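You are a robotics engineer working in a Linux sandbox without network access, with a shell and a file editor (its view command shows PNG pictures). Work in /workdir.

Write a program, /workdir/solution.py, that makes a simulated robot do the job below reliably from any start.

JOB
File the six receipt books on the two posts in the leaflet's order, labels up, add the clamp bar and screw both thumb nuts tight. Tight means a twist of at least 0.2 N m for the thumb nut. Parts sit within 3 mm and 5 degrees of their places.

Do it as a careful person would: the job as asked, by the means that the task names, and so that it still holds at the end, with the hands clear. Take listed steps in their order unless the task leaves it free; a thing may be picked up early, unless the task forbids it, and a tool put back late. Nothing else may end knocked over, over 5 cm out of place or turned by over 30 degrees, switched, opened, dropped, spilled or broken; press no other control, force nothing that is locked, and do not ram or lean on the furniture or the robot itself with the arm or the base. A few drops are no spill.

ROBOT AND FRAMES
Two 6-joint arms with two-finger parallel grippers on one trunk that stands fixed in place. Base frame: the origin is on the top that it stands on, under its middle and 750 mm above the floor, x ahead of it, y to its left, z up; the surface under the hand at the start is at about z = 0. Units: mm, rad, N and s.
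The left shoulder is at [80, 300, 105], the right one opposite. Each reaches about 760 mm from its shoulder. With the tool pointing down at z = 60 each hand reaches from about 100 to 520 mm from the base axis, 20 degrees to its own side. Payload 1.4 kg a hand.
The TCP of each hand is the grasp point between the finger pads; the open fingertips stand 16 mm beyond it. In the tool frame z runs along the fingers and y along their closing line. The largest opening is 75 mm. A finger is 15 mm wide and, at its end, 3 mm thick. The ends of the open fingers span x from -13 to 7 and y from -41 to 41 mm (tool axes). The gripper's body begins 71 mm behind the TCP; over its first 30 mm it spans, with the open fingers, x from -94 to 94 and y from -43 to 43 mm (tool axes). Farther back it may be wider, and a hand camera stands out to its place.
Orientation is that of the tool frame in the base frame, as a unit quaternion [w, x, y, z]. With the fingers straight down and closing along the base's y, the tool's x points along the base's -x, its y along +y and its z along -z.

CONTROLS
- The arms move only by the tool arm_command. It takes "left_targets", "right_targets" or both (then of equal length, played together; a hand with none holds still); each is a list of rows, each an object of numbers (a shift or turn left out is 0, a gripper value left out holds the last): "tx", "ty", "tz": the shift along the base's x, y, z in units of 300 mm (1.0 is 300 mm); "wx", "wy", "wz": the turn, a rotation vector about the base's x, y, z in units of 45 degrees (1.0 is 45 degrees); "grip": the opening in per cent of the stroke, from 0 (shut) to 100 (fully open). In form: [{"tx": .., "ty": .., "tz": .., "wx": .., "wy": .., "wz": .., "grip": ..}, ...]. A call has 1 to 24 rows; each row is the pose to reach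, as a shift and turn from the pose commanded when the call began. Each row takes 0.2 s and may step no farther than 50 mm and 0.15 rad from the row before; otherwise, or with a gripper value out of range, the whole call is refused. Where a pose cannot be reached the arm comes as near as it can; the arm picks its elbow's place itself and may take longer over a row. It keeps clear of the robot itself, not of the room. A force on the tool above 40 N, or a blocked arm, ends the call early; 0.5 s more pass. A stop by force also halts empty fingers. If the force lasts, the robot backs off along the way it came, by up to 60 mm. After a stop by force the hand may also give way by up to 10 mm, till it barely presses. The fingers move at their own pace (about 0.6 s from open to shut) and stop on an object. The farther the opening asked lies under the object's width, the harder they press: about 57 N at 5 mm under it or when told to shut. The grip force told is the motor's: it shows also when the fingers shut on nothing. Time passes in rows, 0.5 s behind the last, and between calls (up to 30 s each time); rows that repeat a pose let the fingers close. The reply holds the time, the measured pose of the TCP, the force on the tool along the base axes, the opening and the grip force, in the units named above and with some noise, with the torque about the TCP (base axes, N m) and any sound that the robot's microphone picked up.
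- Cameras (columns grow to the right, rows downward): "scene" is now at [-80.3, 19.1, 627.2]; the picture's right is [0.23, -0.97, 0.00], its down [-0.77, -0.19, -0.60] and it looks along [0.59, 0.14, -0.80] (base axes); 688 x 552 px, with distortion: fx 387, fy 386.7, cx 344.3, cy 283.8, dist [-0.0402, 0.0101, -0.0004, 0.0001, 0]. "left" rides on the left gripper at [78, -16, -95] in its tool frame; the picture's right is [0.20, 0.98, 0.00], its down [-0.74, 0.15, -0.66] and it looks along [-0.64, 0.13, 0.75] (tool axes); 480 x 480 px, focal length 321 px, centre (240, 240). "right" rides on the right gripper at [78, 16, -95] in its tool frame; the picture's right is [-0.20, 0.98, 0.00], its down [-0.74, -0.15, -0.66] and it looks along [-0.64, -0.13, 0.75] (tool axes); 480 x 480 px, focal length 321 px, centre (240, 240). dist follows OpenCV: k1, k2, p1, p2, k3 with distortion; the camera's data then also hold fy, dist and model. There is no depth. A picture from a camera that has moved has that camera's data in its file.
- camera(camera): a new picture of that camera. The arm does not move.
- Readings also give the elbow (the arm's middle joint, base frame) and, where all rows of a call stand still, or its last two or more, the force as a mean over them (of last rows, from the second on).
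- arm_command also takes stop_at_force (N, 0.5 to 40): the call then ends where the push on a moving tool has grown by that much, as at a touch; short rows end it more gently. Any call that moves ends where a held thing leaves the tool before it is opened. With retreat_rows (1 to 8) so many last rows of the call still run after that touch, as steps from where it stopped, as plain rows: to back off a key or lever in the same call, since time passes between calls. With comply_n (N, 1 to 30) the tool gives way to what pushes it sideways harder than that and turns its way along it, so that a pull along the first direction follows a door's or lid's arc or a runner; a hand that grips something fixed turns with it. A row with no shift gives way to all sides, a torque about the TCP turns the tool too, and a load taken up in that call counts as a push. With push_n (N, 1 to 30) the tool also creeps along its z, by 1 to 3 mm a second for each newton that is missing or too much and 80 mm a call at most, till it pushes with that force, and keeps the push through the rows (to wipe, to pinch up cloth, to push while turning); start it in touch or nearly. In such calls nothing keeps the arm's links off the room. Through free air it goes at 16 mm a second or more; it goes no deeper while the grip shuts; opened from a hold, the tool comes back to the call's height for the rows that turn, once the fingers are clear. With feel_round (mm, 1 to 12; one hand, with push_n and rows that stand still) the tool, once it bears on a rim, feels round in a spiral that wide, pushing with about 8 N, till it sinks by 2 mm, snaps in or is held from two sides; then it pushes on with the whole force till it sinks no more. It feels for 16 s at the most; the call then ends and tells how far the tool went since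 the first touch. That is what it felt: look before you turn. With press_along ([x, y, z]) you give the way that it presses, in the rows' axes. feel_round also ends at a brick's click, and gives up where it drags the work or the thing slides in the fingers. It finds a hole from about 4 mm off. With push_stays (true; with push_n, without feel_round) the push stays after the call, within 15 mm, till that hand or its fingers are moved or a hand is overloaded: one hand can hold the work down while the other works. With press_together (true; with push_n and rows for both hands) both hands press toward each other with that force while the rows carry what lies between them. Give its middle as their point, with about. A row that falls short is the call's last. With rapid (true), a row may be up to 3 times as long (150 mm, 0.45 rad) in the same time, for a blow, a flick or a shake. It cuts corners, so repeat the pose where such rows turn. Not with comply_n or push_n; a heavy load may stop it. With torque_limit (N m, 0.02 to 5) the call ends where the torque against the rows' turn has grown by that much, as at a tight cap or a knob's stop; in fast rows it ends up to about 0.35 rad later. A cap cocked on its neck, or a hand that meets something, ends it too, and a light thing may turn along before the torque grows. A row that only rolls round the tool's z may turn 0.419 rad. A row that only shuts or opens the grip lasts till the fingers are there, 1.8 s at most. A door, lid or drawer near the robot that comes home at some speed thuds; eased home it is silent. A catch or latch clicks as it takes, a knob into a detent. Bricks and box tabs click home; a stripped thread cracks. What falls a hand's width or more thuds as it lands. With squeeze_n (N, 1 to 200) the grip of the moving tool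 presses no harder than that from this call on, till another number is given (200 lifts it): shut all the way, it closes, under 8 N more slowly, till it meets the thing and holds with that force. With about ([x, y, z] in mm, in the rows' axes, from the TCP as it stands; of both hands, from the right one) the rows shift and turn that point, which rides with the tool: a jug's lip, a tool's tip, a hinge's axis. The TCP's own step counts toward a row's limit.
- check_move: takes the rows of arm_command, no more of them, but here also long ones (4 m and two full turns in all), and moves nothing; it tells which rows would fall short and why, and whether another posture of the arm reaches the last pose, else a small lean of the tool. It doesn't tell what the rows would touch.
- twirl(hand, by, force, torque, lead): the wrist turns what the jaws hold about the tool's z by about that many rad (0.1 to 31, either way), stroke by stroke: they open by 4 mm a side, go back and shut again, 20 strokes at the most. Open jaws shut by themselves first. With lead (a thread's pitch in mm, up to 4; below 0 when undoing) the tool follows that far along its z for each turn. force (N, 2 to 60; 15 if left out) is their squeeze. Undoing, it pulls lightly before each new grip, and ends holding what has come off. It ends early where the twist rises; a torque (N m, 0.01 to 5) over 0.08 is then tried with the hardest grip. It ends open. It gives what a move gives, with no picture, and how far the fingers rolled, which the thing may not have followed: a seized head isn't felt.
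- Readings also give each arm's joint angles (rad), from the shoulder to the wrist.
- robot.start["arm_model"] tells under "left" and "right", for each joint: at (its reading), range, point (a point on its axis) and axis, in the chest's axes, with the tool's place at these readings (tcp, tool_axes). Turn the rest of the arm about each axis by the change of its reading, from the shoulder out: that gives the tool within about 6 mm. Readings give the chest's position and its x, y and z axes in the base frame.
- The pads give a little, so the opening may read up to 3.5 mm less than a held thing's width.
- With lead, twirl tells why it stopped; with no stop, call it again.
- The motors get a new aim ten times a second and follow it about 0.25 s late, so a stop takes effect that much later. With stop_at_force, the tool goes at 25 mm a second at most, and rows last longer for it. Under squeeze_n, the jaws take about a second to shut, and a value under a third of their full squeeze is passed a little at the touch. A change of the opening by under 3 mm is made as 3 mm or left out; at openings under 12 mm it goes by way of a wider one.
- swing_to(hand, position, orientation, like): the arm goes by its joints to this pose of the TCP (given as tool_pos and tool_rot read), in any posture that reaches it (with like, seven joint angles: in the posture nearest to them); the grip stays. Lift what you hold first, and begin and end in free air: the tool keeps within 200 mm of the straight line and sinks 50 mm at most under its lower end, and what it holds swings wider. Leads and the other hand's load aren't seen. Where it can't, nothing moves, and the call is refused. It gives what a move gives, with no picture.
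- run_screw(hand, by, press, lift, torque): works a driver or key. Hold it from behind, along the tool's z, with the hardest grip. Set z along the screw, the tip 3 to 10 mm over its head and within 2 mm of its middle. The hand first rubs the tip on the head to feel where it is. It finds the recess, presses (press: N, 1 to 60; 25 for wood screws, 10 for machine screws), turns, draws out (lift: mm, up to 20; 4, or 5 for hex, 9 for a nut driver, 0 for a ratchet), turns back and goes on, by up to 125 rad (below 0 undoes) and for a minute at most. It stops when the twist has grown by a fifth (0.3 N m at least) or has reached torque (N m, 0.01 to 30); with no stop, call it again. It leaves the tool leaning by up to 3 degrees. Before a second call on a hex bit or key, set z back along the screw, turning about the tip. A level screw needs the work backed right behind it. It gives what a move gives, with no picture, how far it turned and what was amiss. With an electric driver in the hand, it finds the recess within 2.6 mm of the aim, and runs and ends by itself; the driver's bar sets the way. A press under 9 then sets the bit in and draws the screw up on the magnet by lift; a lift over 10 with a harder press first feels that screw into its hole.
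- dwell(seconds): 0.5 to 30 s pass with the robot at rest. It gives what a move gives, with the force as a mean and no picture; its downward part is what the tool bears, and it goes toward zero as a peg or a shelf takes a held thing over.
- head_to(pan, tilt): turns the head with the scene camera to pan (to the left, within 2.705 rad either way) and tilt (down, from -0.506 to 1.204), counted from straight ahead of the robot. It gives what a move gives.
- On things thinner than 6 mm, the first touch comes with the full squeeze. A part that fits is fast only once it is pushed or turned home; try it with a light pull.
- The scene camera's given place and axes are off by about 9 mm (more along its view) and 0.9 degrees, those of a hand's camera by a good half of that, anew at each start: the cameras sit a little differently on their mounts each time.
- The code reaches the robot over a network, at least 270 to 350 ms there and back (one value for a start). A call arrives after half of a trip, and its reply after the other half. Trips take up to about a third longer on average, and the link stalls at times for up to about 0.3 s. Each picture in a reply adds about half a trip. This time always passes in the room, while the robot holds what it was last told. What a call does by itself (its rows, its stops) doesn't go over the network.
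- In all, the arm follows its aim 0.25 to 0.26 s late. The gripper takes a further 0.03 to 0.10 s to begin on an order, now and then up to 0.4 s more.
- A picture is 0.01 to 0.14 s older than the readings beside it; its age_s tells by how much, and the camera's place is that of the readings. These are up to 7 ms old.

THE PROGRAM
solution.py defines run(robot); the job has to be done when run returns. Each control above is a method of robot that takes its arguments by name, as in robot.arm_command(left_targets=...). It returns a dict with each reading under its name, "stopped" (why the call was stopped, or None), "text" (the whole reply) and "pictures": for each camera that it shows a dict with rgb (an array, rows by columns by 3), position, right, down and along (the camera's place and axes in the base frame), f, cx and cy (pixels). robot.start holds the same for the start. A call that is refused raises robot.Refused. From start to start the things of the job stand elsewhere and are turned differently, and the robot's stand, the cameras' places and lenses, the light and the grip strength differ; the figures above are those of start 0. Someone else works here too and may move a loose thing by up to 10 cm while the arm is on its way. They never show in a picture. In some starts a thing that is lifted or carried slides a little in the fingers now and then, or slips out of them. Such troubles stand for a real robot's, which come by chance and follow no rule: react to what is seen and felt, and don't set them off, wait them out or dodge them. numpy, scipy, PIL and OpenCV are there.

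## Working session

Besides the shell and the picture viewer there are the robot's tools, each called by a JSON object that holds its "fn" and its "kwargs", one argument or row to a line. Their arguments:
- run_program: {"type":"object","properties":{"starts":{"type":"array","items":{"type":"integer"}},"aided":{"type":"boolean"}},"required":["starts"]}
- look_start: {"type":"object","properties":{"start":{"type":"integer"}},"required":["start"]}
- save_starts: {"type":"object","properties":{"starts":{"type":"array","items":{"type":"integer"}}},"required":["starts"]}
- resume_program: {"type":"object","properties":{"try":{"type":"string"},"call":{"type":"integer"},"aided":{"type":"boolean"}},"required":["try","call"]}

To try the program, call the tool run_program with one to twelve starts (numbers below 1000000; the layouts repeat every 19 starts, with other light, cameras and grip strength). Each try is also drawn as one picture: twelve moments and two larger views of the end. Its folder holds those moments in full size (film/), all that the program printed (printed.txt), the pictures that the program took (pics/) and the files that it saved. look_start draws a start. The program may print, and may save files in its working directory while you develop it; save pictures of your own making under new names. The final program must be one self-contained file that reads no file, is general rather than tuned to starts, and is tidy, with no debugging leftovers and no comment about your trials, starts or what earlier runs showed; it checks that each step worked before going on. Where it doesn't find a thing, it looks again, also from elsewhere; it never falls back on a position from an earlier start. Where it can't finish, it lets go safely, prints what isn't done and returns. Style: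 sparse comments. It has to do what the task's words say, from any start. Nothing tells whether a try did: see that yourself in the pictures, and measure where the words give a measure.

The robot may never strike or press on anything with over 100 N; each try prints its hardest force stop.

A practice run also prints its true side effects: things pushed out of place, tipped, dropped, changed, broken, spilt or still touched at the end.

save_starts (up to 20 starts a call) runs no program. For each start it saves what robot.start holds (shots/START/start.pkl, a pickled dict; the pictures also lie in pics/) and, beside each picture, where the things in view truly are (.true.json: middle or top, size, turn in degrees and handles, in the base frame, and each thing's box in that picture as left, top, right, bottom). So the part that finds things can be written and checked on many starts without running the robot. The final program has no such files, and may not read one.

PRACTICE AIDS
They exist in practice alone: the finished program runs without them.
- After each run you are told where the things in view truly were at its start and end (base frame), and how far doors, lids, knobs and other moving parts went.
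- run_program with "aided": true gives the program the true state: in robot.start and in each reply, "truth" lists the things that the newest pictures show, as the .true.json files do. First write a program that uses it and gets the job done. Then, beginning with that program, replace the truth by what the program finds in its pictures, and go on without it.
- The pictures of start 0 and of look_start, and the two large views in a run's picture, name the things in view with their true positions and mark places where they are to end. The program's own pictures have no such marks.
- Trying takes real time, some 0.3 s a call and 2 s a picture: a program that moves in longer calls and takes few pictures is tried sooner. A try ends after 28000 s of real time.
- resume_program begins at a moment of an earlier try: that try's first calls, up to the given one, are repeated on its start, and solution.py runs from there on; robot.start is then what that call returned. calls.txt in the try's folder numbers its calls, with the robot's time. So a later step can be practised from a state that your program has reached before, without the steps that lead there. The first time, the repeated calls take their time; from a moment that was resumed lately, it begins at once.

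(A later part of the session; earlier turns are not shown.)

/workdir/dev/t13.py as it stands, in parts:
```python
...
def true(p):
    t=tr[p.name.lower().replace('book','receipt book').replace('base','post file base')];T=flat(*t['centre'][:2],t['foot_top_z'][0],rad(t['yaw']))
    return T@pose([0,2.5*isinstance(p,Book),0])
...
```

```bash
cd /workdir; cat src/60_desk.py src/70_plan.py
```

```text
def hand_boxes(opening):
    fingers = [np.sort(np.array([[x, opening / 2, z0], [8, opening / 2 + thick, z1]]) * [1, side, 1], 0)
               for x, thick, z0, z1 in ((-7, 4, 6, 16), (-14, 6, -4, 6), (-25, 10, -16, -4), (-48, 20, -40, -16),
                                        (-75, 28, -71, -40)) for side in (-1, 1)]
    return np.array(fingers + [[[-94, -55, -200], [94, 55, -71]]])


def distance_to_boxes(P, boxes):
    outside = np.maximum(np.maximum(boxes[:, 0] - P[:, None], P[:, None] - boxes[:, 1]), 0)
    return np.sqrt((outside ** 2).sum(2).min()) if len(P) else np.inf


class Desk:
    """What is known of the things on the desk, and how to move and look among them."""

    def __init__(self, robot):
        self.robot = robot
        self.arms = [Arm(robot, side) for side in ('left', 'right')]
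        self.base, self.bar = Base(), Bar()
        self.nuts = [Nut('first', -POST_X), Nut('second', POST_X)]
        self.parts = [*BOOKS, self.bar, *self.nuts]
        self.places, self.examined, self.decoys, self.last_seen = {}, set(), [], {}
        self.overview, self.head_error = None, np.eye(4)
        self.spots_seen = [(450, -270), (450, 270)]
        self.set_borders()

    def obstacles(self, *without):
        return np.vstack([np.zeros((0, 3))] + [apply(T, part.cloud()) for part, T in self.places.items()
                                               if part not in without])

    def clearance(self, tool, opening, points, held=None, floor=0):
        """Distance of the hand and what it holds from the points, the desk top and the work area's borders."""
        near = points[norm(points - apply(tool, [0, 0, -50]), axis=1) < 200]
        room = 60
        for T, boxes in [(tool, hand_boxes(opening))] + [(tool @ H, part.boxes) for part, H in (held or {}).items()]:
            x, y, z = apply(T, boxes[:, CORNERS, [0, 1, 2]].reshape(-1, 3)).T
            beside = np.max([np.minimum(y - self.sides[0], self.sides[1] - y) + 0.6 * z, z - 110, 250 - x], 0)
            room = min(room, distance_to_boxes(apply(inv(T), near), boxes), z.min() - floor, beside.min(),
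                       (self.far_edge + 0.5 * z - x).min())
        return room

    def make_room(self, arm):
        for other in self.arms:
            if other is not arm:
                self.park(other)

    def permits(self, arm, path):
        """Whether the hand keeps clear of the robot's own body on a way that ends near it."""
        if not arm.cramped(path[-1]):
            return True
        self.make_room(arm)
        return arm.allows(path)

    def travel(self, arm, goal, opening=None):
        self.make_room(arm)
        self.go(arm, goal, opening)

    def go(self, arm, goal, opening):
        """Goes to joint angles by the lowest way that keeps clear of things."""
        if goal is None:
            raise Failed('out of reach')
        points, ends = self.obstacles(), (arm.pose, arm.pose_at(goal))
        width = max(arm.opening, opening or 0)
        rooms = [self.clearance(T, width, points, arm.held) for T in ends]
        ways = []
        for height, radius in itertools.product(range(0, 221, 20), (0, 190)):
            path = []
            for T in ends:
                out = np.r_[T[:2, 3] - arm.foot, 0]
                shift = Z * max(0, height - T[2, 3]) + unit(out) * max(0, radius - norm(out))
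                if norm(shift) > 3:
                    path.append(arm.reach(pose(shift) @ T))
            path.append(goal)
            if any(q is None for q in path) or radius and all(norm(T[:2, 3] - arm.foot) > radius for T in ends):
                continue
            steps = [a + (b - a) * s for a, b in zip([arm.q] + path, path)
                     for s in np.linspace(0, 1, int(abs(b - a).max() / 0.05) + 2)]
            spare = min(self.clearance(T, width, points, arm.held) + 2
                        - min(30, *[room + 0.25 * norm((T - end)[:3, 3]) for room, end in zip(rooms, ends)])
                        for T in map(arm.pose_at, steps))
            if spare > max([-20] + [way[0] for way in ways]) and (not any(map(arm.cramped, steps)) or arm.allows(path)):
                ways.append((spare, path))
                if spare >= 0:
                    break
        if not ways:
            raise Failed('no clear way')
        path = ways[-1][1]
        stopped = arm.follow([q for q in path[:-1] for _ in (0, 1)] + [goal], 25 if arm.held else 35, opening)
        if stopped:
            raise Failed(stopped)

    def park(self, arm):
        side = np.sign(arm.foot[1])
        T = downward([140, 500 * side, 150], rad(68) * side)
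        if norm(arm.pose[:3, 3] - T[:3, 3]) > 60:
            self.go(arm, arm.reach(T), None if arm.held else OPEN)

    def look(self, arm):
        view = View(arm.look(), arm.pose @ arm.mount)
        view.cover_hand(arm.pose, arm.opening)
        view.solids = {part: arm.pose @ H for part, H in arm.held.items()}
        return view.balance(arm.cast)

    def viewpoint(self, arm, P, swing, distance, pitch=0, lean=0, margin=25):
        """Joint angles that show P clear of the fingers, with the camera swung round from straight outward."""
        out, points = unit(np.r_[P[:2] - arm.foot, 0]), self.obstacles()
        for farther, more in itertools.product((0, 40, 80), (0, 10, -10, 20, -20, 30, 40)):
            T = downward([0, 0, 0], np.arctan2(out[1], out[0]) + rad(swing), rad(pitch))
            T = turn(np.cross(out, Z) * rad(lean + more)) @ T
            T = pose(P - apply(T @ arm.mount, unit(np.array([0, -0.35, 1])) * (distance + farther))) @ T
            q = arm.solve(T, 0.06)
            if q is not None and self.clearance(T, OPEN, points) > margin and self.permits(arm, [q]):
                return q
        return None

    def over_base(self, P, margin):
        return self.base in self.places and (abs(apply(inv(self.places[self.base]), P)[:2]) - [95, 45]).max() < margin

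    def buried(self, view, P):
        """Whether the stack stands between the camera and a point."""
        if not self.base.filed:
            return False
        P, eye = apply(inv(self.places[self.base]), [P, view.eye])
        return behind(P[None], eye, [-77, -29, -30], [77, 26, self.base.top - 3])[0]

    def candidates(self, view, part, marks, within, keep=1):
        """Fits of the part near some marks, best first, without those that have proved false."""
        spots = [P * [1, 1, 0] for P in patches(view, part, (self.base.top - PLATE) * (part is self.base))]
        if part in self.last_seen:
            spots = [P for P in patches(view, part, self.base.top - BOARD) if self.over_base(P, 10)][:3] + spots
        spots = [P for P in spots if not len(marks) or norm(marks - P[:2], axis=1).min() < within]
        taken = [(other, T[:2, 3]) for other, T in self.places.items() if other is not part] + self.decoys
        taken += [(other, apply(self.places[self.base], other.seats[0][:3, 3])[:2]) for other in self.base.filed]
        fits = [fit for P in spots[:8] for fit in match(view, part, P)[:keep]
                if fit.score > 0.35 and (part is self.base or not self.buried(view, apply(fit.T, part.middle)))]
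        taken = [xy for other, xy in taken if other.kind == part.kind]
        fits = [fit for fit in fits if all(norm(xy - fit.T[:2, 3]) >= 15 for xy in taken)]
        return sorted(fits, key=lambda fit: -fit.score)

    def survey(self):
        """Finds the base and the loose parts with the head camera, and notes those that have moved."""
        for arm in self.arms:
            self.park(arm)
        picture = self.robot.camera(camera='scene')['pictures']['scene']
        view = self.overview = View(picture, self.head_error @ camera_pose(picture))
        view.balance(colour_cast([view]))
        busy = self.base.filed + [part for arm in self.arms for part in arm.held]
        loose = [self.base] + [part for part in self.parts if part not in busy]
        for part in sorted(loose, key=lambda part: (part.AREA < 1000, part not in self.places)):
            T = self.places.get(part)
            if T is None or not search(view, part, [T], 6, 1.5)[0][0] > 0.25:
                marks = [S[:2, 3] for other, S in self.places.items() if other.AREA > 1000 > part.AREA]
                fits = self.candidates(view, part, np.array(marks), 250)
                if fits and (T is None or norm(gap(T, fits[0].T)[:2]) > 12):
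                    self.places[part] = T = fits[0].T
                    self.examined.discard(part)
            if T is not None:
                for box in part.boxes:
                    view.cover(apply(T, corners(*box)), 0)
        view.blocked[:] = 0
        self.set_borders()

    def set_borders(self):
        """The desk is taken to be free as far as parts have been seen to lie."""
        self.spots_seen += [self.places[part][:2, 3] for part in self.examined if part in self.places]
        x, y = np.array(self.spots_seen + [T[:2, 3] for T in self.places.values()]).T
        self.far_edge, self.sides = x.max() + 80, (y.min() - 110, y.max() + 110)

    def calibrate(self):
        """Looks at the books and the base in many postures to learn where the hands and cameras truly are."""
        marks = [part for part in [self.base, *BOOKS] if part in self.places]
        looks, tips, rough = [], {}, dict(self.places)
        for arm in self.arms:
            books = sorted(marks[1:], key=lambda part: abs(norm(self.places[part][:2, 3] - arm.foot) - 230))
            far = min(books, key=lambda part: abs(norm(self.places[part][:2, 3] - arm.foot) - 380))
            plan = [(books[0], 200, [(0, -15), (80, 0), (-80, 0)]), (far, 200, [(-60, 0), (0, 25), (60, 0)]),
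                    (self.base, 260, [(75, 0), (0, 15), (-75, 0)])]
            views = []
            for part, distance, angles in plan:
                for swing, lean in angles:
                    q = self.viewpoint(arm, apply(self.places[part], Z * 20), swing, distance, 0, lean, 45)
                    if q is not None:
                        self.travel(arm, q, OPEN)
                        views.append(View(arm.look(), arm.pose @ arm.mount))
                        views[-1].cover_hand(arm.pose, OPEN, 20)
                        looks.append((arm, arm.q, views[-1]))
            if len(views) < 3:
                raise Failed('too few views')
            arm.cast = colour_cast(views)
            seen = finger_tips([view.balance(arm.cast) for view in views], arm)
            if seen is not None:
                tips[arm] = seen
        for span, grow in ((44, 20), (12, 3)):
            sightings = []
            for arm, q, view in looks:
                view.T, view.blocked[:] = arm.pose_at(q) @ arm.mount, 0
                view.cover_hand(arm.pose_at(q), OPEN, grow)
                for part in marks:
                    T = self.places[part]
                    share = len(shown(view, part, T)) / len(outline_in(view, part, T))
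                    if share > 0.55 and norm(T[:3, 3] - view.eye) < 380:
                        guesses = [T @ turn(Z * rad(a)) for a in (-5, 0, 5)]
                        fit = Fit([view], part, search(view, part, guesses, span, 4, 1)[0][1])
                        if fit.score > 0.6:
                            sightings.append((arm, q, part, inv(view.T) @ fit.T, fit.covariance(0.5, 0.12)))
            log('sightings', [(s[0].side[0], s[2].name[:3]) for s in sightings])
            if any(sum(s[0] is arm for s in sightings) < 3 for arm in self.arms):
                raise Failed('too few sightings')
            calibrate(self.arms, tips, sightings, self.places)
        self.examined = {s[2] for s in sightings}
        self.align_head(rough, self.examined)

    def align_head(self, rough, known):
        """Corrects the head camera by the parts whose places are now known, and the other places with it."""
        view, given = self.overview, self.overview.T
        pixels = np.vstack([view.project(apply(rough[part], part.corners()[:8])) for part in known])
        points = np.vstack([apply(self.places[part], part.corners()[:8]) for part in known])
        others = {part: view.project(apply(T, part.middle)) for part, T in rough.items() if part not in known}

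        def misfit(x):
            view.T = moved(given, x)
            return np.r_[(view.project(points) - pixels).ravel(), x / [9, 9, 9, 0.02, 0.02, 0.02]]

        view.T = moved(given, least_squares(misfit, np.zeros(6), loss='soft_l1', x_scale='jac').x)
        self.head_error = view.T @ inv(given) @ self.head_error
        for part, uv in others.items():
            self.places[part] = pose(view.ground(uv, 14) - apply(rough[part], part.middle)) @ rough[part]

    def views_of(self, P, distance, pitch):
        """Two views of a point from different sides."""
        for arm in sorted(self.arms, key=lambda arm: norm(P[:2] - arm.foot)):
            views = []
            for swings in ((45, 70, 20), (-45, -70, -20, 0)):
                goals = (self.viewpoint(arm, P, swing, distance, pitch) for swing in swings)
                q = next((q for q in goals if q is not None), None)
                with suppress(Failed):
                    self.travel(arm, q, None if arm.held else OPEN)
                    views.append(self.look(arm))
            if views:
                return views
        return []

    def examine(self, part, P, again=True):
        """Looks closely at how a part near P lies; tells whether it is there."""
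        views = self.views_of(P, *part.LOOK)
        guesses = [fit.T for view in views for fit in self.candidates(view, part, P[None, :2], 130, 3)[:4]]
        guesses += [levelled(T, part.middle) for T in guesses[:1] if tilt_of(T) < rad(35)]
        if part is self.bar:
            guesses += [T for view in views for T in trace(view, part, P)]
        if (part in self.last_seen or part is self.base) and self.over_base(P, 0):
            guesses += [T for view in views[:1]
                        for T in edge_search(view, part, [self.places[self.base] @ part.seats[0]], 6, 9, 1.5, 2)]
        found = sorted((fit_together(views, part, T) for T in guesses), key=lambda f: -f[0])
        if part is self.bar:
            # Its long edges fit anywhere along it.
            found += [fit_together(views, part, T @ pose(X * x)) for _, T in found[:3] for x in range(-48, 49, 6)]
        log('   examine', part.name, P, *[f'\n        {s:.2f} {show(T)}' for s, T in sorted(found, key=lambda f: -f[0])[:4]])
        score, T = max(found, key=lambda f: f[0], default=(0, None))
        if again and score > 0.8 * part.SURE and norm((apply(T, part.middle) - P)[:2]) > 25:
            return self.examine(part, apply(T, part.middle), False)
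        if score > part.SURE:
            self.places[part] = grounded(T) if part is self.base else T
            self.examined.add(part)
            self.set_borders()
        return part in self.examined

    def locate(self, part):
        """Makes sure that it is known how a part lies."""
        if part in self.examined:
            return
        self.decoys = []
        last = self.last_seen.get(part, np.array([400, 0, 0]))
        if part in self.last_seen and self.over_base(last, 30):
            self.places.pop(part, None)
            if self.examine(part, apply(self.places[self.base], part.seats[0][:3, 3])):
                return
        for _ in range(3):
            if part not in self.places:
                self.survey()
            if part not in self.places:
                break
            if self.examine(part, apply(self.places[part], part.middle)):
                return
            if part is self.base:
                break
            self.decoys.append((part, self.places.pop(part)[:2, 3]))
        self.decoys = []
        grid = np.array(list(itertools.product((180, 330, 480), range(-450, 451, 150), [12])), float)
        for P in [np.r_[last[:2], 12]] + sorted(grid, key=lambda P: norm((P - last)[:2])):
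            if self.sides[0] < P[1] < self.sides[1] and self.examine(part, P):
                return
        raise Failed('it is nowhere to be seen')

    def bare_levels(self):
        """For the heights of the desk and the boards: how far the overview shows them bare around given points."""
        view, levels = self.overview, {}
        for z in (0, BOARD):
            P = np.stack(np.meshgrid(np.arange(0, 600, 4), np.arange(-600, 600, 4), [z], indexing='ij'), -1)[:, :, 0]
            pixels = sample(view.image, view.project(P))
            grey = np.uint8(pixels.mean(2).clip(0, 255))
            plain = (cv2.absdiff(grey, cv2.medianBlur(grey, 9)) < (28 if z else 12)) & (grey > 70) & (grey < 215)
            bare = np.uint8(plain & (off_colour(pixels, BOARD_COLOUR) < 0.06 if z else off_colour(pixels) < 0.035))
            bare = cv2.morphologyEx(bare & in_work_area(P), cv2.MORPH_CLOSE, np.ones((2, 2), np.uint8))
            room = 4 * cv2.distanceTransform(bare, cv2.DIST_L2, 3)
            levels[z] = lambda Q, room=room: sample(room, (Q[None, :, 1::-1] + [600, 0]) / 4)[0]
        return levels


HOVER = 65.0
SPREAD = 16.0
Plan = namedtuple('Plan', 'cost arm grasp direct')


def ranked(plans):
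    return sorted((plan for plan in plans if plan.cost < np.inf), key=lambda plan: plan.cost)


class Planner(Desk):
    """Chooses arms, grasps and spots."""

    def __init__(self, robot):
        super().__init__(robot)
        self.tried = Counter()

    def strain(self, arm, *poses):
        """What it costs an arm to take these poses; infinite where it can't. A free hand plans with more to spare."""
        cost = 0
        for T in poses:
            q = arm.solve(T, 0.03 if arm.held else 0.05)
            if q is None:
                return np.inf
            room = arm.room(q)
            cost = max(cost, 12 * max(0, 0.3 - room) + 50 * max(0, 0.12 - room) + 3 * arm.cramped(q))
        return cost

    def pick_cost(self, arm, part, T, grasp, points):
        frame = part.grasp_frame(T)
        tool = frame @ grasp.tool
        cost = self.strain(arm, tool, tool @ pose(-Z * 30))
        if cost == np.inf:
            return cost
        room = self.clearance(tool, grasp.width + SPREAD, points, floor=part.bottom(frame) - 1)
        return cost + max(0, 2.5 - room) * 4 if room > 0.5 else np.inf

    def seat_cost(self, arm, tool, seat, base):
        """The cost of filing a part, with the tool given in the part's frame."""
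        tool = base @ seat @ tool
        return self.strain(arm, tool, raised(tool, POST_TOP + 8 - seat[2, 3]))

    def filings(self, part, base):
        """The plans by which an upright part can be filed, wherever it is taken from."""
        plans, costs = [], {}
        for arm, grasp in itertools.product(self.arms, part.grasps(np.eye(4))):
            if not grasp.fits:
                continue
            if isinstance(part, Nut):
                key = arm, round(grasp.tool[2, 2], 2), grasp.tool[2, 0] > 0
                if key not in costs:
                    costs[key] = self.stroke(arm, grasp.tool, part, base, rad(45))[0]
                cost = costs[key]
            else:
                cost = min(self.seat_cost(arm, grasp.tool, seat, base) for seat in part.seats)
            plans.append(Plan(cost + grasp.cost + self.tried[part, arm, grasp.key], arm, grasp, True))
        return ranked(plans)

    def stroke(self, arm, tool, nut, base, wanted):
        """Cost, first pose of the nut and angle of the best clockwise stroke with the tool so placed on the nut."""
        count, seat = 24, base @ nut.seats[0]
        step, points = 2 * np.pi / count, apply(base, self.bar.cloud() + self.bar.seats[0][:3, 3])
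        seats = [seat @ turn(-Z * step * i) for i in range(count)]
        costs = [self.strain(arm, raised(S @ tool, 20), S @ tool)
                 + max(0, 2 - self.clearance(S @ tool, 23, points)) for S in seats] * 2
        ends = [max(0, 5 - self.clearance(S @ tool, NUT_OPENING, points)) for S in seats] * 2
        options = [(max(costs[i:i + n + 1]) + 0.6 * ends[i] + 0.2 * ends[i + n] + 4 * (wanted / step / n - 1), i, n)
                   for i in range(count) for n in range(3, round(wanted / step) + 1)]
        cost, i, n = min(options)
        return cost, seats[i], n * step

    def turning(self, nut, base):
        """Cost, arm, tool pose on the nut, the nut's first pose and the angle of the best strokes to screw it with."""
        options = []
        for arm, pitch in itertools.product(self.arms, (0, 15, 25, 35)):
            tool = raised(nut.grasp(0, pitch).tool @ pose(X * (1.5 - pitch / 10)), 1)
            cost, start, angle = self.stroke(arm, tool, nut, base, rad(165))
            options.append((cost + pitch / 12, arm, tool, start, angle))
        return min(options, key=lambda option: option[0])

    def direct(self, part, T, filings, leeway=np.inf):
        """The plans that take the part from T straight to the posts."""
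        if tilt_of(part.grasp_frame(T)) > part.UPRIGHT:
            return []
        points, plans = self.obstacles(part), []
        for plan in filings:
            if not plans or plan.cost < min(other.cost for other in plans) + leeway:
                plans.append(plan._replace(cost=plan.cost + self.pick_cost(plan.arm, part, T, plan.grasp, points)))
        return ranked(plans)

    def allowed(self, arm, tool):
        """Whether the hand can go down to a pose, with a margin toward the arm's foot."""
        tool = pose(7 * unit(np.r_[arm.foot - tool[:2, 3], 0])) @ tool
        path = [arm.reach(tool @ pose(-Z * back)) for back in (HOVER, 30, 0)]
        return all(q is not None for q in path) and self.permits(arm, path)

    def first_allowed(self, part, plans, count):
        frame = part.grasp_frame(self.places[part])
        return list(itertools.islice((plan for plan in plans[:90] if self.allowed(plan.arm, frame @ plan.grasp.tool)),
                                     count))

    def laid_down(self, H, part, P, yaw):
        """The tool pose that sets a part held at H down at P, as upright as may be."""
        lean = (unit(np.cross(Z, H[:3, 2])) if tilt_of(H) > rad(22) else X) * (np.pi - tilt_of(H))
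        tool = downward([0, 0, 0], yaw) @ turn(np.clip(lean, -STEEPEST, STEEPEST))
        tool = pose(P - apply(tool @ H, part.middle)) @ tool
        return raised(tool, P[2] - part.bottom(tool @ H))

    def spot_for(self, arm, part, H, filings):
        """Cost and tool pose of the best place to lay a held part so that it can be taken anew and filed."""
        bare, points = self.bare_levels(), self.obstacles(part)
        feet = [arm.foot, filings[0].arm.foot] if filings else [arm.foot]
        grid = np.array(list(itertools.product(range(140, 460, 20), range(-440, 441, 20))), float)
        spots = np.array([np.r_[xy, z] for z in bare for xy in grid[bare[z](grid) > 30]]).reshape(-1, 3)
        order = np.argsort(np.max([abs(norm(spots[:, :2] - foot, axis=1) - 300) for foot in feet], 0)
                           + np.maximum(0, 210 - norm(spots, axis=1)))
        options = []
        for P in spots[order]:
            here = []
            for yaw in rad(np.arange(0, 360, 30)):
                tool = self.laid_down(H, part, P, yaw)
                T = part.settled(tool @ H)
                if bare[P[2]](apply(T, part.cloud())).min() < 18:
                    continue
                cost = self.strain(arm, tool, raised(tool, 40))
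                if cost < np.inf and self.clearance(tool, OPEN, points, {part: H}, floor=-50) > 10:
                    after = self.direct(part, T, filings[:40], 0)
                    here.append((cost + (after[0].cost if after else 50), tool))
            here.sort(key=lambda option: option[0])
            options += itertools.islice((option for option in here[:2] if self.allowed(arm, option[1])), 1)
            if sum(cost < 50 for cost, _ in options) >= 3 or len(options) > 10:
                break
        return min(options, key=lambda option: option[0], default=(np.inf, None))

    def relays(self, part, filings):
        """The plans that lay the part down elsewhere first."""
        T, points = self.places[part], self.obstacles(part)
        grasps = [(grasp.cost, grasp) for grasp in part.grasps(T)]
        grasps += [(grasp.cost + 5, grasp) for grasp in part.grasps_askew(T)]
        plans = []
        for arm in self.arms:
            picks = [Plan(cost + self.tried[part, arm, grasp.key] + self.pick_cost(arm, part, T, grasp, points),
                          arm, grasp, False) for cost, grasp in grasps]
            for plan in self.first_allowed(part, ranked(picks), 2):
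                cost = self.spot_for(arm, part, plan.grasp.held, filings)[0]
                plans.append(plan._replace(cost=plan.cost + cost + 3))
        return plans

    def plan(self, part):
        T, filings = self.places[part], self.filings(part, self.places[self.base])
        if not filings:
            raise Failed('the posts are out of reach')
        plans = self.first_allowed(part, self.direct(part, T, filings), 1)
        if not plans or plans[0].cost > 11:
            self.survey()
            self.places[part] = T
            plans = ranked(plans + self.relays(part, filings))
        if not plans:
            self.examined.discard(part)
            raise Failed('no hand can take it')
        return plans[0]
```

```bash
cd /workdir; cat src/80_job.py
```

```text
SNUG, TIGHT = 0.25, 0.32
HOP = 16.0
ATTEMPTS = 10


class Hands(Planner):
    """Takes parts, and lays them down."""

    def refit(self, arm, part, span):
        """Looks at a part that lies about where it is thought to, and notes its pose."""
        view, T = self.look(arm), self.places[part]
        starts = edge_search(view, part, swivelled(T, -3, 0, 3), span, span, 1.0 if span < 8 else 2.0, 3)
        fit = best_fit(view, part, starts, T, part.POLISH)
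        log('   refit', part.name, *(fit and (round(fit.score, 2), fit.count, g6(gap(T, fit.T))) or ()))
        if fit.score < 0.85 * part.SURE:
            self.examined.discard(part)
            raise Failed('it is not where it was')
        self.places[part] = fit.T

    def pick(self, part, plan):
        """Takes and lifts a part; returns the view of it in the fingers."""
        arm, grasp = plan.arm, plan.grasp
        planned = part.grasp_frame(self.places[part])

        def tool(back):
            T = part.grasp_frame(self.places[part])
            if isinstance(part, Nut):
                T = pose(apply(self.places[part], part.middle) - apply(planned, part.middle)) @ planned
            return T @ grasp.tool @ pose(-Z * back)

        self.travel(arm, arm.reach(tool(HOVER)), OPEN)
        self.refit(arm, part, 12)
        arm.glide(tool(30), 20)
        self.refit(arm, part, 3)
        self.examined.discard(part)
        arm.glide(tool(24), grip=min(OPEN, grasp.width + SPREAD))
        arm.glide(tool(3), 10)
        arm.settle(tool(0), 0.8, 2)
        log('   at grasp', g6(gap(arm.pose, tool(0))))
        arm.grip(0, squeeze_n=part.SQUEEZE)
        log('   opening', arm.opening, arm.squeeze)
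        if arm.opening < 1.5 or not grasp.width - 5 < arm.opening < grasp.width + 6:
            raise Failed('the fingers missed it')
        arm.held, arm.taken_at = {part: grasp.held}, arm.pose
        P = self.last_seen[part] = self.places.pop(part)[:3, 3]
        arm.glide(raised(arm.pose, max(35, (POST_TOP + 20 - P[2]) * self.over_base(P, 0))), 10)
        return self.check_hold(arm, part)

    def check_hold(self, arm, part):
        """Looks how the part sits in the fingers; returns the view."""
        view, T = self.look(arm), arm.pose @ arm.held[part]
        fit = Fit([view], part, T, (8, 5, 3, 2, 2), sigma=part.SLACK)
        if fit.score < 0.8:
            turned = [moved(T, np.r_[0, 0, 0, arm.pose[:3, 1] * rad(angle)]) for angle in range(-15, 16, 5)]
            slid = best_fit(view, part, [fit.T] + edge_search(view, part, turned, 8, 8, 1.0), None, Part.SLACK)
            fit = slid if slid.score > fit.score + part.VAGUE else fit
        seen = fit.T
        if isinstance(part, Nut):
            # So small a thing does not show how far away it is.
            sight = unit(apply(seen, part.middle) - view.eye)
            seen = pose(sight * (sight @ (apply(T, part.middle) - apply(seen, part.middle)))) @ seen
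        log('   hold', round(fit.score, 2), fit.count, g6(gap(arm.held[part], inv(arm.pose) @ seen)), arm.opening, arm.squeeze, round(norm(gap(seen, fit.T)), 1))
        if fit.score < 0.8 * part.SURE or arm.empty:
            raise Failed('it slipped')
        arm.held[part], view.solids[part] = inv(arm.pose) @ seen, seen
        return view

    def let_go(self, arm, part):
        self.last_seen[part] = (arm.pose @ arm.held.pop(part))[:3, 3]
        arm.grip(arm.opening + 14)

    def lay_down(self, arm, part):
        """Lays a held part where it can be taken to advantage, or else back."""
        H = arm.held[part]
        tool = self.spot_for(arm, part, H, self.filings(part, self.places[self.base]))[1]
        tool = arm.taken_at if tool is None else tool
        self.travel(arm, arm.reach(raised(tool, 35)))
        with suppress(Failed):
            arm.glide(raised(tool, 6), 10)
            arm.glide(raised(tool, -4), 3)
            if tilt_of(arm.pose @ H) < rad(10) and not isinstance(part, Nut):
                self.examined.add(part)
        log('   laid', show(tool @ H), g6(gap(tool, arm.pose)), arm.force)
        self.places[part] = part.settled(raised(arm.pose, tool[2, 3] - arm.pose[2, 3]) @ H)
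        self.let_go(arm, part)
        arm.glide(arm.pose @ pose(-Z * 40), 15)

    def withdraw(self, arm):
        """Lets go of what is not held fast and rises clear of the posts."""
        arm.note(self.robot.dwell(seconds=0.5))
        if arm.empty:
            for part in list(arm.held):
                self.let_go(arm, part)
        try:
            if not arm.held and arm.squeeze > 5:
                arm.grip(arm.opening + 14)
            if arm.pose[2, 3] < 140:
                arm.glide(raised(arm.pose, 145 - arm.pose[2, 3]))
        except Failed:
            arm.rows([np.r_[0, 0, 10 * k, 0, 0, 0] for k in range(1, 5)])

    def recover(self):
        """Frees the hands after a mishap and looks the desk over anew."""
        for arm in self.arms:
            self.withdraw(arm)
        self.survey()
        for arm in self.arms:
            if arm.held:
                self.withdraw(arm)
            for part in list(arm.held):
                with suppress(Failed):
                    self.check_hold(arm, part)
                self.lay_down(arm, part)
                self.examined.discard(part)


class Hunt:
    """The odds of where the posts' tips truly are, along and across the line of sight from where they were seen."""

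    SPOTS = np.array(list(itertools.product(np.arange(-7, 7.1, 0.5), np.arange(-5, 5.1, 0.5))))

    def __init__(self, play):
        self.play, self.unsearched = play, np.ones(len(self.SPOTS))
        self.depth = 3.3

    def near(self, spot):
        return np.exp(-0.5 * (norm(self.SPOTS - spot, axis=-1) / self.play) ** 2)

    def missed(self, spot):
        self.unsearched *= 1 - 0.9 * self.near(spot)

    def doubt(self):
        self.unsearched **= 0.7

    def best(self, height, sight):
        """The likeliest spot. An error along the line of sight also shows in the height of the touch."""
        odds = self.unsearched * (1 + ((self.SPOTS / [1.8, 1.2]) ** 2).sum(1) / 5) ** -3.5
        if height is not None:
            odds = odds / (1 + (height + 0.5 - self.SPOTS[:, 0] * sight[2] / norm(sight[:2])) ** 2 / 4) ** 2
        return self.SPOTS[(self.near(self.SPOTS[:, None]) @ odds).argmax()]


class Job(Hands):
    """Files the parts and tightens the nuts."""

    def __init__(self, robot):
        super().__init__(robot)
        self.tight = set()

    def prepare(self):
        """Gets an overview, from other angles of the head if need be, and calibrates the arms by it."""
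        for pan, tilt in ((0, 1.0), (0.15, 0.9), (-0.15, 1.1), (0, 0.8)):
            self.places, self.head_error = {}, np.eye(4)
            self.robot.head_to(pan=pan, tilt=tilt)
            try:
                self.survey()
                if self.base in self.places and sum(book in self.places for book in BOOKS) > 2:
                    return self.calibrate()
            except Failed as failure:
                log('FAILED prepare', failure)
                for arm in self.arms:
                    self.withdraw(arm)
        raise Failed('the base and the books could not be sighted')

    def on_posts(self, part, T, base):
        """Whether a part at T has gone down its posts."""
        for seat in part.seats:
            off = inv(base @ seat) @ T
            holes = apply(off, part.HOLES) - part.HOLES
            if norm(holes[:, :2], axis=1).max() < 5.5 and abs(holes[:, 2]).max() < 10 and tilt_of(off) < rad(9):
                return True
        return False

    def sight_shift(self, arm, view, part, seat):
        """How far beside its seat to hold the part so that the posts' tips and much of the stack show."""
        H, base = arm.held[part], self.places[self.base]
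        tool = base @ raised(seat, POST_TOP + 10 - seat[2, 3]) @ inv(H)
        options = []
        for radius, angle in itertools.product((10, 20, 30, 40, 55, 70), range(0, 360, 30)):
            way = base[:3, :3] @ rot(Z * rad(angle)) @ X
            if arm.solve(pose(way * radius) @ tool) is not None:
                merits = []
                for slack in (-5, 5):
                    T = arm.pose @ inv(pose(way * (radius + slack)) @ tool) @ base
                    P = shown(view, self.base.posts, T)
                    tips = [(norm(P - [x, y, POST_TOP], axis=1) < 12).sum() for x, y, _ in apply(seat, part.HOLES)]
                    merits.append(0.5 * min(tips) + 0.3 * np.mean(tips) + min(len(shown(view, self.base, T)), 200) / 10)
                options.append((min(merits) - radius / 10, way * radius))
        if not options:
            raise Failed('the posts are out of reach')
        return max(options, key=lambda option: option[0])[1]

    def fit_base(self, view):
        """The base's pose as this view shows it."""
        base, fits = self.places[self.base], []
        for angles, *box in (((0,), 7, 6, 1.0), ((-4, -2, 0, 2, 4), 18, 6, 1.5)):
            starts = edge_search(view, self.base, swivelled(base, *angles), *box)
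            fits.append(best_fit(view, self.base, starts, base, (15, 15, 3, 0.4, 0.4, 3)))
            log('   base', round(fits[-1].score, 2), fits[-1].count, g6(gap(base, fits[-1].T)))
            if fits[-1].score > 0.65:
                break
        rough = max(fits, key=lambda fit: fit.score - 0.01 * fit.oddness)
        if rough.score < 0.8 * self.base.SURE or rough.count < 25:
            self.examined.discard(self.base)
            raise Failed('the base is not where it was')
        fit = Fit([view], self.base.posts, rough.T, (3, 2, 2), sigma=(0.8, 0.8, 0.5, 0.1, 0.1, 0.6))
        log('   posts', round(fit.score, 2), fit.count, g6(gap(rough.T, fit.T)))
        self.places[self.base] = grounded(fit.T)
        return fit.T

    def seat_for(self, arm, part):
        """The part's seat, turned as suits the way it is held."""
        base, tool = self.places[self.base], inv(arm.held[part])
        if isinstance(part, Nut):
            cost, start, _ = self.stroke(arm, tool, part, base, rad(45))
            seat = inv(base) @ start
        else:
            cost, seat = min(((self.seat_cost(arm, tool, S, base), S) for S in part.seats), key=lambda s: s[0])
        if cost == np.inf:
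            raise Failed('it cannot be filed as it is held')
        return seat

    def peck(self, arm, part, goal, sight, hunt):
        """Lowers the part onto the posts' tips here and there till it sinks in; tells whether it did.

        goal is the part's pose with its holes at the tips, sight the camera's line of sight."""
        def tool(z):
            return raised(goal, z) @ inv(arm.held[part])

        along = unit(sight * [1, 1, 0])
        axes, height = np.array([along, np.cross(Z, along)]), None
        lever = tool(0)[:3, 3] - apply(goal, part.HOLES).mean(0)
        swivel = np.r_[np.cross(Z, lever), Z] * rad(1.8) * (len(part.HOLES) > 1)
        here = hunt.best(height, sight)
        arm.settle(pose(here @ axes) @ tool(5), 0.5)
        down, rows = arm.step_to(pose(here @ axes) @ tool(-9)), [np.zeros(6)]
        for _ in range(5):
            rows += [rows[-1] + down * min(k / 8, 1)
                     + (circling(k / 4, part.PLAY) + swivel * np.sin(k)) * min(k / 4, 1, (13 - k) / 3)
                     for k in range(1, 14)]
            stopped = arm.rows(rows[1:])
            if stopped:
                raise Failed(stopped)
            off = apply(arm.pose @ arm.held[part], part.HOLES) - apply(goal, part.HOLES)
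            log('      peck', here, axes @ off.mean(0), off[:, 2], g6(gap(goal, arm.pose @ arm.held[part]))[3:], arm.force)
            if off[:, 2].max() < -hunt.depth:
                return True
            landed, height = axes @ off.mean(0), off[:, 2].mean() if height is None else height
            hunt.missed(landed)
            start, here = 0.6 * landed + 0.4 * here, hunt.best(height, sight)
            down = down * [0, 0, 1, 0, 0, 0]
            shift = np.r_[(here - start) @ axes, 0, 0, 0]
            rows = [-down * k / 3 for k in range(4)] + [shift - down + circling(k / 4, 2 - k / 3) for k in range(7)]
        arm.rows([-down * k / 3 for k in range(1, 5)])
        return False

    def thread(self, arm, part, view):
        """Sights the posts past the held part and works it onto them; returns the base's pose and the seat."""
        hunt = Hunt(part.PLAY)
        for _ in range(4):
            seat = self.seat_for(arm, part)
            tips = raised(seat, POST_TOP - seat[2, 3])
            beside = pose(self.sight_shift(arm, view, part, seat)) @ self.places[self.base] @ tips @ inv(arm.held[part])
            log('   shift', beside[:3, 3] - (self.places[self.base] @ tips @ inv(arm.held[part]))[:3, 3])
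            self.travel(arm, arm.reach(raised(beside, 22)))
            arm.settle(raised(beside, 10), passes=1)
            view = self.check_hold(arm, part)
            base = self.fit_base(view)
            sunk = self.peck(arm, part, base @ tips, unit(apply(base @ tips, part.HOLES).mean(0) - view.eye), hunt)
            deeper = 0 if isinstance(part, Nut) else 6
            if sunk and deeper:
                arm.glide(raised(arm.pose, -deeper - 3), 4)
            view = self.check_hold(arm, part)
            if sunk:
                if isinstance(part, Nut):
                    base = self.fit_base(view)
                off = apply(inv(base @ tips) @ arm.pose @ arm.held[part], part.HOLES) - part.HOLES
                log('      sunk', *off)
                if off[:, 2].max() < -2.8 - deeper and norm(off[:, :2], axis=1).max() < 4 * part.PLAY:
                    return base, seat
                hunt.depth = min(hunt.depth + deeper / 4, 6)
            arm.glide(raised(arm.pose, POST_TOP + 20 - (arm.pose @ arm.held[part])[2, 3]), 8)
            view = self.check_hold(arm, part)
            hunt.doubt()
        raise Failed('it does not go onto the posts')

    def put_on(self, arm, part, view):
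        """Files a held part, and looks whether it sits."""
        base, seat = self.thread(arm, part, view)
        T, tool = arm.pose @ arm.held[part], inv(arm.held[part])
        if isinstance(part, Nut):
            arm.rows(self.arc(arm, T, tool, 0, rad(45), 0.07))
            log('   nut turned', show(inv(base) @ arm.pose @ arm.held[part]), arm.force)
        else:
            posts = apply(base, [[x, POST_Y, POST_TOP] for x in (-POST_X, POST_X)])
            tool = pose(np.r_[gap(base @ seat, T)[:2], -2]) @ base @ seat @ tool
            while distance_to_boxes(apply(inv(tool), posts), hand_boxes(OPEN)[-1:]) < 3:
                tool = raised(tool, 1)
            arm.glide(tool, 7)
            log('   down', g6(gap(seat, inv(base) @ arm.pose @ arm.held[part])), arm.force)
            if part is self.bar or arm.pose[2, 3] > tool[2, 3] + 6:
                arm.rows([circling(k / 5, min(2, k / 2, (16 - k) / 2)) for k in range(17)])
                log('   shaken', g6(gap(seat, inv(base) @ arm.pose @ arm.held[part])), arm.force)
        self.let_go(arm, part)
        arm.glide(raised(arm.pose, max(22, POST_TOP + 12 - self.last_seen[part][2])))
        view = self.look(arm)
        view.solids = {self.base: base}
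        fit = best_fit(view, part, edge_search(view, part, [base @ seat], 3, 6, 1.0, 3), None, (3, 3, 4, 4, 4, 4))
        log('   seated', round(fit.score, 2), g6(gap(seat, inv(base) @ fit.T)))
        if fit.score < part.SURE or not self.on_posts(part, fit.T, base):
            raise Failed('it does not sit')

    def bring(self, part):
        """Gets a part onto the posts, by way of a spot on the desk where no hand can do it at once."""
        for _ in range(5):
            self.locate(part)
            if self.on_posts(part, self.places[part], self.places[self.base]):
                self.last_seen[part] = self.places.pop(part)[:3, 3]
                return self.examined.discard(part)
            plan = self.plan(part)
            log(part.name, show(self.places[part]), plan.arm.side, round(plan.cost, 1), plan.grasp.tool[:3, 3], plan.grasp.tool[:3, 2], 'direct' if plan.direct else 'RELAY')
            self.tried[part, plan.arm, plan.grasp.key] += 1
            view = self.pick(part, plan)
            if plan.direct:
                return self.put_on(plan.arm, part, view)
            self.lay_down(plan.arm, part)
        raise Failed('it cannot be taken so that it fits')

    @staticmethod
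    def arc(arm, start, tool, a, b, rate):
        """Rows that turn the tool clockwise about a nut's axis from angle a to b."""
        path = [arm.reach(start @ turn(-Z * x) @ tool) for x in np.linspace(a, b, int(abs(b - a) / rate) + 2)]
        if any(q is None for q in path):
            raise Failed('out of reach')
        return [gap(arm.chain(path[0])[0], arm.chain(q)[0]) for q in path[1:]]

    def sight_nut(self, arm, nut, start):
        """Where a nut sits on its post as the hand sees it, turned like start, and how high above its seat."""
        view = self.look(arm)
        view.solids = {nut: start}
        seat = self.fit_base(view) @ nut.seats[0]
        view.solids = {}
        fit = best_fit(view, nut, [raised(seat, z) for z in (0, 3, 6)], None, (0.5, 0.5, 4, 2, 2, 2))
        log('   nut seen', round(fit.score, 2), g6(gap(seat, fit.T)))
        if fit.score < 0.8 * nut.SURE:
            self.base.filed.remove(nut)
            raise Failed('it is not on its post')
        return flat(*fit.T[:3, 3], yaw_of(start)), fit.T[2, 3] - seat[2, 3]

    def twist(self, arm, start, tool, angle, sink, gently):
        """Takes hold of a nut from above, gives it one stroke and goes back over the bar's handle.

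        Returns how far the hand turned, whether the torque stopped it, and how far the nut pulled it aside."""
        arm.settle(start @ tool, 1.3)
        arm.grip(0, squeeze_n=HARDEST)
        if not 20 < arm.opening < 27:
            raise Failed('the fingers missed it')
        rows = self.arc(arm, start, tool, 0, angle, 0.05 if gently else 0.135)
        stopped = arm.rows([row - np.r_[Z, 0, 0, 0] * sink * (k + 1) / len(rows) for k, row in enumerate(rows)],
                           torque_limit=TIGHT if gently else SNUG)
        turned = angle / 2 - wrap(yaw_of(arm.pose @ inv(tool)) - yaw_of(start) + angle / 2)
        aside = gap(start @ turn(-Z * turned) @ tool, arm.pose)[:3]
        log('      stroke', int(gently), round(deg(turned), 1), aside.round(1), arm.force, arm.reply[f'{arm.side}_ft_torque'], arm.opening, arm.squeeze, stopped and stopped[:70])
        if stopped and 'torque' not in stopped:
            raise Failed(stopped)
        hop = np.r_[Z, 0, 0, 0] * HOP
        back = self.arc(arm, start, tool, max(turned, 0.01), 0, 0.28)
        rows = [0 * hop, hop, hop, hop] + [hop + row for row in back]
        blocked = arm.rows(rows, [NUT_OPENING - 6] * 3 + [NUT_OPENING] * (len(rows) - 3), rapid=True)
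        if blocked:
            raise Failed(blocked)
        return turned, bool(stopped), norm(aside[:2])

    def screw(self, nut):
        """Runs a nut down its post and tightens it."""
        cost, arm, tool, start, angle = self.turning(nut, self.places[self.base])
        log('screw', nut.name, cost, arm.side, tool[:3, 2], deg(angle))
        if cost == np.inf:
            raise Failed('it is out of reach')
        self.travel(arm, arm.reach(raised(start @ tool, 32)), NUT_OPENING + 8)
        gentle, stops, aside = 2 * (nut in self.tight), 0, np.inf
        turns_left = (NUT_TRAVEL + 4) / THREAD_PITCH
        while stops < 2:
            if turns_left < 0:
                raise Failed('it does not get tight')
            if aside > 4.5:
                arm.glide(raised(start @ tool, 32), grip=NUT_OPENING + 8)
                start, height = self.sight_nut(arm, nut, start)
                lowest = start[2, 3] - height - 0.5
                arm.glide(raised(start @ tool, HOP), grip=NUT_OPENING)
            end = min(angle, 1.15) if gentle else angle
            sink = min(THREAD_PITCH * end / (2 * np.pi), start[2, 3] - lowest)
            turned, stopped, aside = self.twist(arm, start, tool, end, sink, gentle > 0)
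            turns_left -= max(turned, 0.8) / (2 * np.pi)
            start = raised(start, -sink * turned / end)
            stops = stops + (turned < 0.8) if stopped and gentle else 0
            gentle = 2 if stopped else max(gentle - 1, 0)
        arm.glide(raised(start @ tool, 32), grip=NUT_OPENING + 8)
        if self.sight_nut(arm, nut, start)[1] > 2.5:
            raise Failed('it is stuck above the bar')
        self.tight.add(nut)

    def fit(self, part):
        """Does the step for one part, trying anew after mishaps."""
        for attempt in range(ATTEMPTS):
            try:
                if attempt:
                    self.recover()
                self.locate(self.base)
                if part not in self.base.filed:
                    self.bring(part)
                    self.base.filed.append(part)
                if isinstance(part, Nut):
                    self.screw(part)
                return
            except Failed as failure:
                log('FAILED', part.name, failure)
                reason = failure
        self.tight.discard(part)
        raise Failed(f'{part.name}: {reason}')

    def undone(self):
        return [part.name for part in self.parts
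                if part not in (self.tight if isinstance(part, Nut) else self.base.filed)]

    def stand_back(self):
        """Lays down what the hands hold and takes them away from the work."""
        for arm in self.arms:
            self.withdraw(arm)
            for part in list(arm.held):
                with suppress(Failed):
                    self.lay_down(arm, part)
            with suppress(Failed):
                self.park(arm)


def run(robot):
    job = Job(robot)
    try:
        job.prepare()
        for part in job.parts + job.nuts:
            job.fit(part)
    except Failed as failure:
        print(f'Stopped - {failure}. Not done:', ', '.join(job.undone()))
    job.stand_back()
```

```bash
cd /workdir; cat /tmp/exp3.py; cat dev/rec.py; ls shots | head -30; ls shots/0 2>/dev/null; sed -n 1,12p runs/031_start315/calls.txt | cut -c1-200; grep -n "" runs/030_start315/debug.txt | sed -n '/CHECKPOINT/p'
```

```text
def truth(job, part):
    r = job.robot.camera(camera='left')
    log('   TRUTH', [(t['centre'], t['yaw'], t['tilt']) for t in r.get('truth', []) if t['name'][:3] == part.name[:3].lower()])
def forced(job, part, grasps, tag):
    job.locate(part); T = job.places[part]; job.survey(); job.places[part] = T
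    pts = job.obstacles(part)
    picks = ranked([Plan(g.cost + job.pick_cost(a, part, T, g, pts), a, g, False) for a in job.arms for g in grasps])
    plan = job.first_allowed(part, picks, 1)[0]
    log('FORCED', tag, part.name, show(T), plan.arm.side, plan.cost, plan.grasp.tool[:3, 3], plan.grasp.tool[:3, 2], plan.grasp.width)
    try:
        job.pick(part, plan); job.lay_down(plan.arm, part); truth(job, part)
    except Failed as f:
        log('FAILED', f); truth(job, part); job.recover()
def run(robot):
    robot = Rec(robot)
    try:
        job = restore(Job, robot, '/workdir/runs/030_start315/state_141.pkl')
        may, june, bar = job.parts[4:7]
        job.places.pop(may); job.examined.discard(may); job.last_seen[may] = np.array([498., 384, 40])
        job.recover(); job.fit(may); checkpoint(job, 'May')
        E = np.eye(4)
        pitched = lambda gs: [g for g in gs if abs(g.tool[2, 2]) < 0.9]
        forced(job, june, [g.rolled(rad(6)) for g in june.grasps(E)], 'roll')
        forced(job, june, pitched(june.grasps(E, rad(26))), 'skew')
        forced(job, june, [g.rolled(rad(-6)) for g in pitched(june.grasps(E, rad(-26)))], 'skew roll')
        forced(job, june, [g.rolled(rad(6)) for g in pitched(june.grasps(E, rad(-14)))], 'skew 14 roll')
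        job.fit(june); checkpoint(job, 'June')
        job.locate(bar); plan = job.plan(bar); log(bar.name, show(job.places[bar]), plan.cost, plan.direct)
        job.pick(bar, plan); job.lay_down(plan.arm, bar)
        forced(job, bar, [g.rolled(rad(14)) for g in bar.grasps(E)], 'roll')
        job.fit(bar); checkpoint(job, 'bar')
        log('END')
    except Exception:
        log(traceback.format_exc()); print(traceback.format_exc()[-300:])
    finally:
        robot.save()


import pickle, time, traceback
np.set_printoptions(linewidth=200, suppress=True, precision=2)
deg = np.degrees
def show(T): return f'({T[0,3]:.1f},{T[1,3]:.1f},{T[2,3]:.1f}) yaw {deg(yaw_of(T)):.1f} up {deg(T[:2,2])}'
def g6(x): return np.r_[x[:3], deg(x[3:])].round(1)
class Rec:
    def __init__(s, robot):
        s._r = robot; s.start = robot.start; s.Refused = robot.Refused; s.log = []; s.base_count = 0; s.now = 0.0; _LOG['robot'] = s
    def __getattr__(s, name):
        f = getattr(s._r, name)
        def call(**kw):
            rep = f(**kw); s.log.append((name, kw, rep)); s.now = rep.get('time', s.now) or s.now
            return rep
        return call
    def save(s):
        def pack(r):
            r = dict(r); r['pictures'] = {c: {**p, 'rgb': cv2.imencode('.png', p['rgb'], [16, 1])[1]} for c, p in r.get('pictures', {}).items()}
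            return r
        pickle.dump((pack(s.start), [(n, k, pack(r)) for n, k, r in s.log]), open('log.pkl', 'wb'))
def checkpoint(job, tag=''):
    n = len(job.robot.log) + getattr(job.robot, 'base_count', 0)
    arms = [{k: getattr(a, k) for k in ('offsets', 'shift', 'mount', 'given_mount', 'cast', 'camera_shifts', 'home', 'points', 'axes', 'tool', 'foot', 'limits')} for a in job.arms]
    for a, d in zip(job.arms, arms): d['held'] = {p.name: H for p, H in a.held.items()}
    st = dict(arms=arms, places={p.name: T for p, T in job.places.items()}, filed=[p.name for p in job.base.filed], examined=[p.name for p in job.examined],
              rest={k: getattr(job, k) for k in ('head_error', 'far_edge', 'sides', 'spots_seen')}, last_seen={p.name: P for p, P in job.last_seen.items()}, start={k: v for k, v in job.robot.start.items() if k != 'truth'}, n=n)
    pickle.dump(st, open(f'state_{n}.pkl', 'wb')); log('CHECKPOINT', n, tag)
def restore(cls, robot, path):
    st = pickle.load(open(path, 'rb')); live = robot.start
    robot.start = st['start']; robot.base_count = st['n']
    job = cls(robot); names = {p.name: p for p in [job.base] + job.parts}
    for a, d in zip(job.arms, st['arms']):
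        a.__dict__.update(d); a.held = {names[k]: H for k, H in d['held'].items()}
    job.places = {names[k]: T for k, T in st['places'].items()}; job.base.filed = [names[k] for k in st['filed']]
    job.examined = {names[k] for k in st['examined']}; job.__dict__.update(st['rest']); job.overview = True
    job.last_seen = {names[k]: P for k, P in st.get('last_seen', {}).items()}
    rep = robot.dwell(seconds=0.5)
    for a in job.arms: a.note(rep)
    return job
_LOG = {'f': None, 'robot': None}
def log(*a):
    r = _LOG['robot']
    head = f'{len(r.log) + r.base_count:4d} {r.now:6.1f}' if r is not None else ''
    if _LOG['f'] is None: _LOG['f'] = open('debug.txt', 'w') if r is not None else __import__('sys').stdout
    print(head, *a, file=_LOG['f'], flush=True)
def true_nut(job, arm, start):
    r = job.robot.camera(camera=arm.side)
    t = [t for t in r.get('truth', []) if t['name'] == 'thumb nut' and norm(np.array(t['centre'][:2]) - start[:2, 3]) < 15]
    return (t[0]['yaw'], t[0]['centre'][2]) if t else None
PROBE_FROM = 8
def probe(job, arm, start, tool, reached):
    if len(job.base.filed) < PROBE_FROM: return
    log('      PROBE before', true_nut(job, arm, start))
    arm.grip(NUT_OPENING)
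    if reached > 0.05: arm.rows(job.arc(arm, start, tool, reached, 0, 0.14))
    arm.settle(start @ tool, 0.7, 2); arm.grip(0, squeeze_n=HARDEST)
    log('      PROBE gripped', true_nut(job, arm, start), arm.reply[f'{arm.side}_ft_torque'], arm.opening)
    for k in range(5):
        rows = job.arc(arm, start, tool, rad(6 * k), rad(6 * k + 6), 0.03)
        arm.rows(rows + rows[-1:] * 3)
        log('      PROBE', 6 * k + 6, round(deg(wrap(yaw_of(start) - yaw_of(arm.pose @ inv(tool)))), 1), true_nut(job, arm, start), arm.reply[f'{arm.side}_ft_torque'])
_note = Arm.note
def _note2(self, reply):
    self.force, self.reply = np.array(reply[f'{self.side}_wrist_force']), reply
    return _note(self, reply)
Arm.note = _note2
def nudge(x): return pose(x[:3], rot(x[3:6]))
0
1
10
11
12
13
14
15
16
17
18
2
3
4
5
6
7
8
9
pics
start.pkl
1 1.4 s head_to
2 5.7 s arm_command
3 10.2 s arm_command
4 10.5 s camera
5 17.3 s arm_command
6 17.6 s camera
7 21.0 s arm_command
8 21.3 s camera
9 21.8 s check_move
10 27.4 s arm_command
11 27.8 s camera
12 30.1 s arm_command
3:  42   88.3 CHECKPOINT 42 calibrated
31:  67  150.9 CHECKPOINT 67 January book
47:  91  205.7 CHECKPOINT 91 February book
63: 115  258.0 CHECKPOINT 115 March book
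80: 141  318.9 CHECKPOINT 141 April book
```

```bash
cd /workdir; python3 - <<'E'
import json,glob
f=sorted(glob.glob('shots/*/pics/*scene*.true.json'))
print(len(f),f[:3])
d=json.load(open(f[0]))
print(json.dumps(d)[:2500])
E
```

```text
19 ['shots/0/pics/000_scene.true.json', 'shots/1/pics/000_scene.true.json', 'shots/10/pics/000_scene.true.json']
{"time_s": 0.0, "things": [{"name": "post file base", "centre": [280.0, 114.0, 51.0], "size": [190.0, 90.0, 103.0], "yaw": -8.0, "tilt": 0, "foot_top_z": [0.0, 103.0], "box": [297, 279, 381, 385]}, {"name": "january receipt book", "centre": [274.0, -149.0, 14.0], "size": [150.0, 53.0, 12.0], "yaw": -95.0, "tilt": 0, "foot_top_z": [8.0, 20.0], "box": [443, 335, 536, 388]}, {"name": "february receipt book", "centre": [367.0, 340.0, 14.0], "size": [150.0, 53.0, 12.0], "yaw": -94.0, "tilt": 0, "foot_top_z": [8.0, 20.0], "box": [206, 251, 283, 289]}, {"name": "march receipt book", "centre": [175.0, 306.0, 14.0], "size": [150.0, 53.0, 12.0], "yaw": 102.0, "tilt": 0, "foot_top_z": [8.0, 20.0], "box": [202, 342, 265, 374]}, {"name": "april receipt book", "centre": [190.0, -138.0, 14.0], "size": [150.0, 53.0, 12.0], "yaw": -98.0, "tilt": 0, "foot_top_z": [8.0, 20.0], "box": [432, 375, 532, 439]}, {"name": "may receipt book", "centre": [283.0, 343.0, 14.0], "size": [150.0, 53.0, 12.0], "yaw": -89.0, "tilt": 0, "foot_top_z": [8.0, 20.0], "box": [195, 284, 268, 322]}, {"name": "june receipt book", "centre": [357.0, -159.0, 14.0], "size": [150.0, 53.0, 12.0], "yaw": -99.0, "tilt": 0, "foot_top_z": [8.0, 20.0], "box": [452, 297, 539, 349]}, {"name": "clamp bar", "centre": [452.0, 255.0, 17.0], "size": [120.0, 18.0, 20.0], "yaw": -69.0, "tilt": 13, "foot_top_z": [0.0, 34.0], "box": [268, 242, 324, 254]}, {"name": "thumb nut", "centre": [337.0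, -266.0, 10.0], "size": [25.0, 25.0, 15.0], "yaw": -176.0, "tilt": 43, "foot_top_z": [-7.0, 27.0], "box": [549, 337, 563, 352]}, {"name": "thumb nut", "centre": [435.0, -197.0, 16.0], "size": [25.0, 25.0, 15.0], "yaw": -151.0, "tilt": 0, "foot_top_z": [8.0, 23.0], "box": [508, 285, 523, 299]}, {"name": "left receipt board", "centre": [301.0, 343.0, 4.0], "size": [200.0, 300.0, 8.0], "yaw": -92.0, "tilt": 0, "foot_top_z": [0.0, 8.0], "box": [144, 235, 305, 382]}, {"name": "ballpoint pen", "centre": [271.0, -320.0, 4.0], "size": [139.0, 8.0, 9.0], "yaw": -172.0, "tilt": 30, "foot_top_z": [-2.0, 10.0], "box": [577, 350, 606, 429]}, {"name": "right receipt board", "centre": [292.0, -151.0, 4.0], "size": [200.0, 300.0, 8.0], "yaw": -97.0, "tilt": 0, "foot_top_z": [0.0, 8.0], "box": [412, 277, 552, 462]}, {"name": "tape roll", "centre": [655.0, 385.0, 24.0], "size": [92.0, 88.0, 48.0], "yaw": 180.0, "tilt": 0, "foot_top_z": [0.0, 48.0], "box": [276, 158, 288, 196]}, {"name": "file cover", "centre": [519.0, -591.0, 44.0], "handles": [[427.
```

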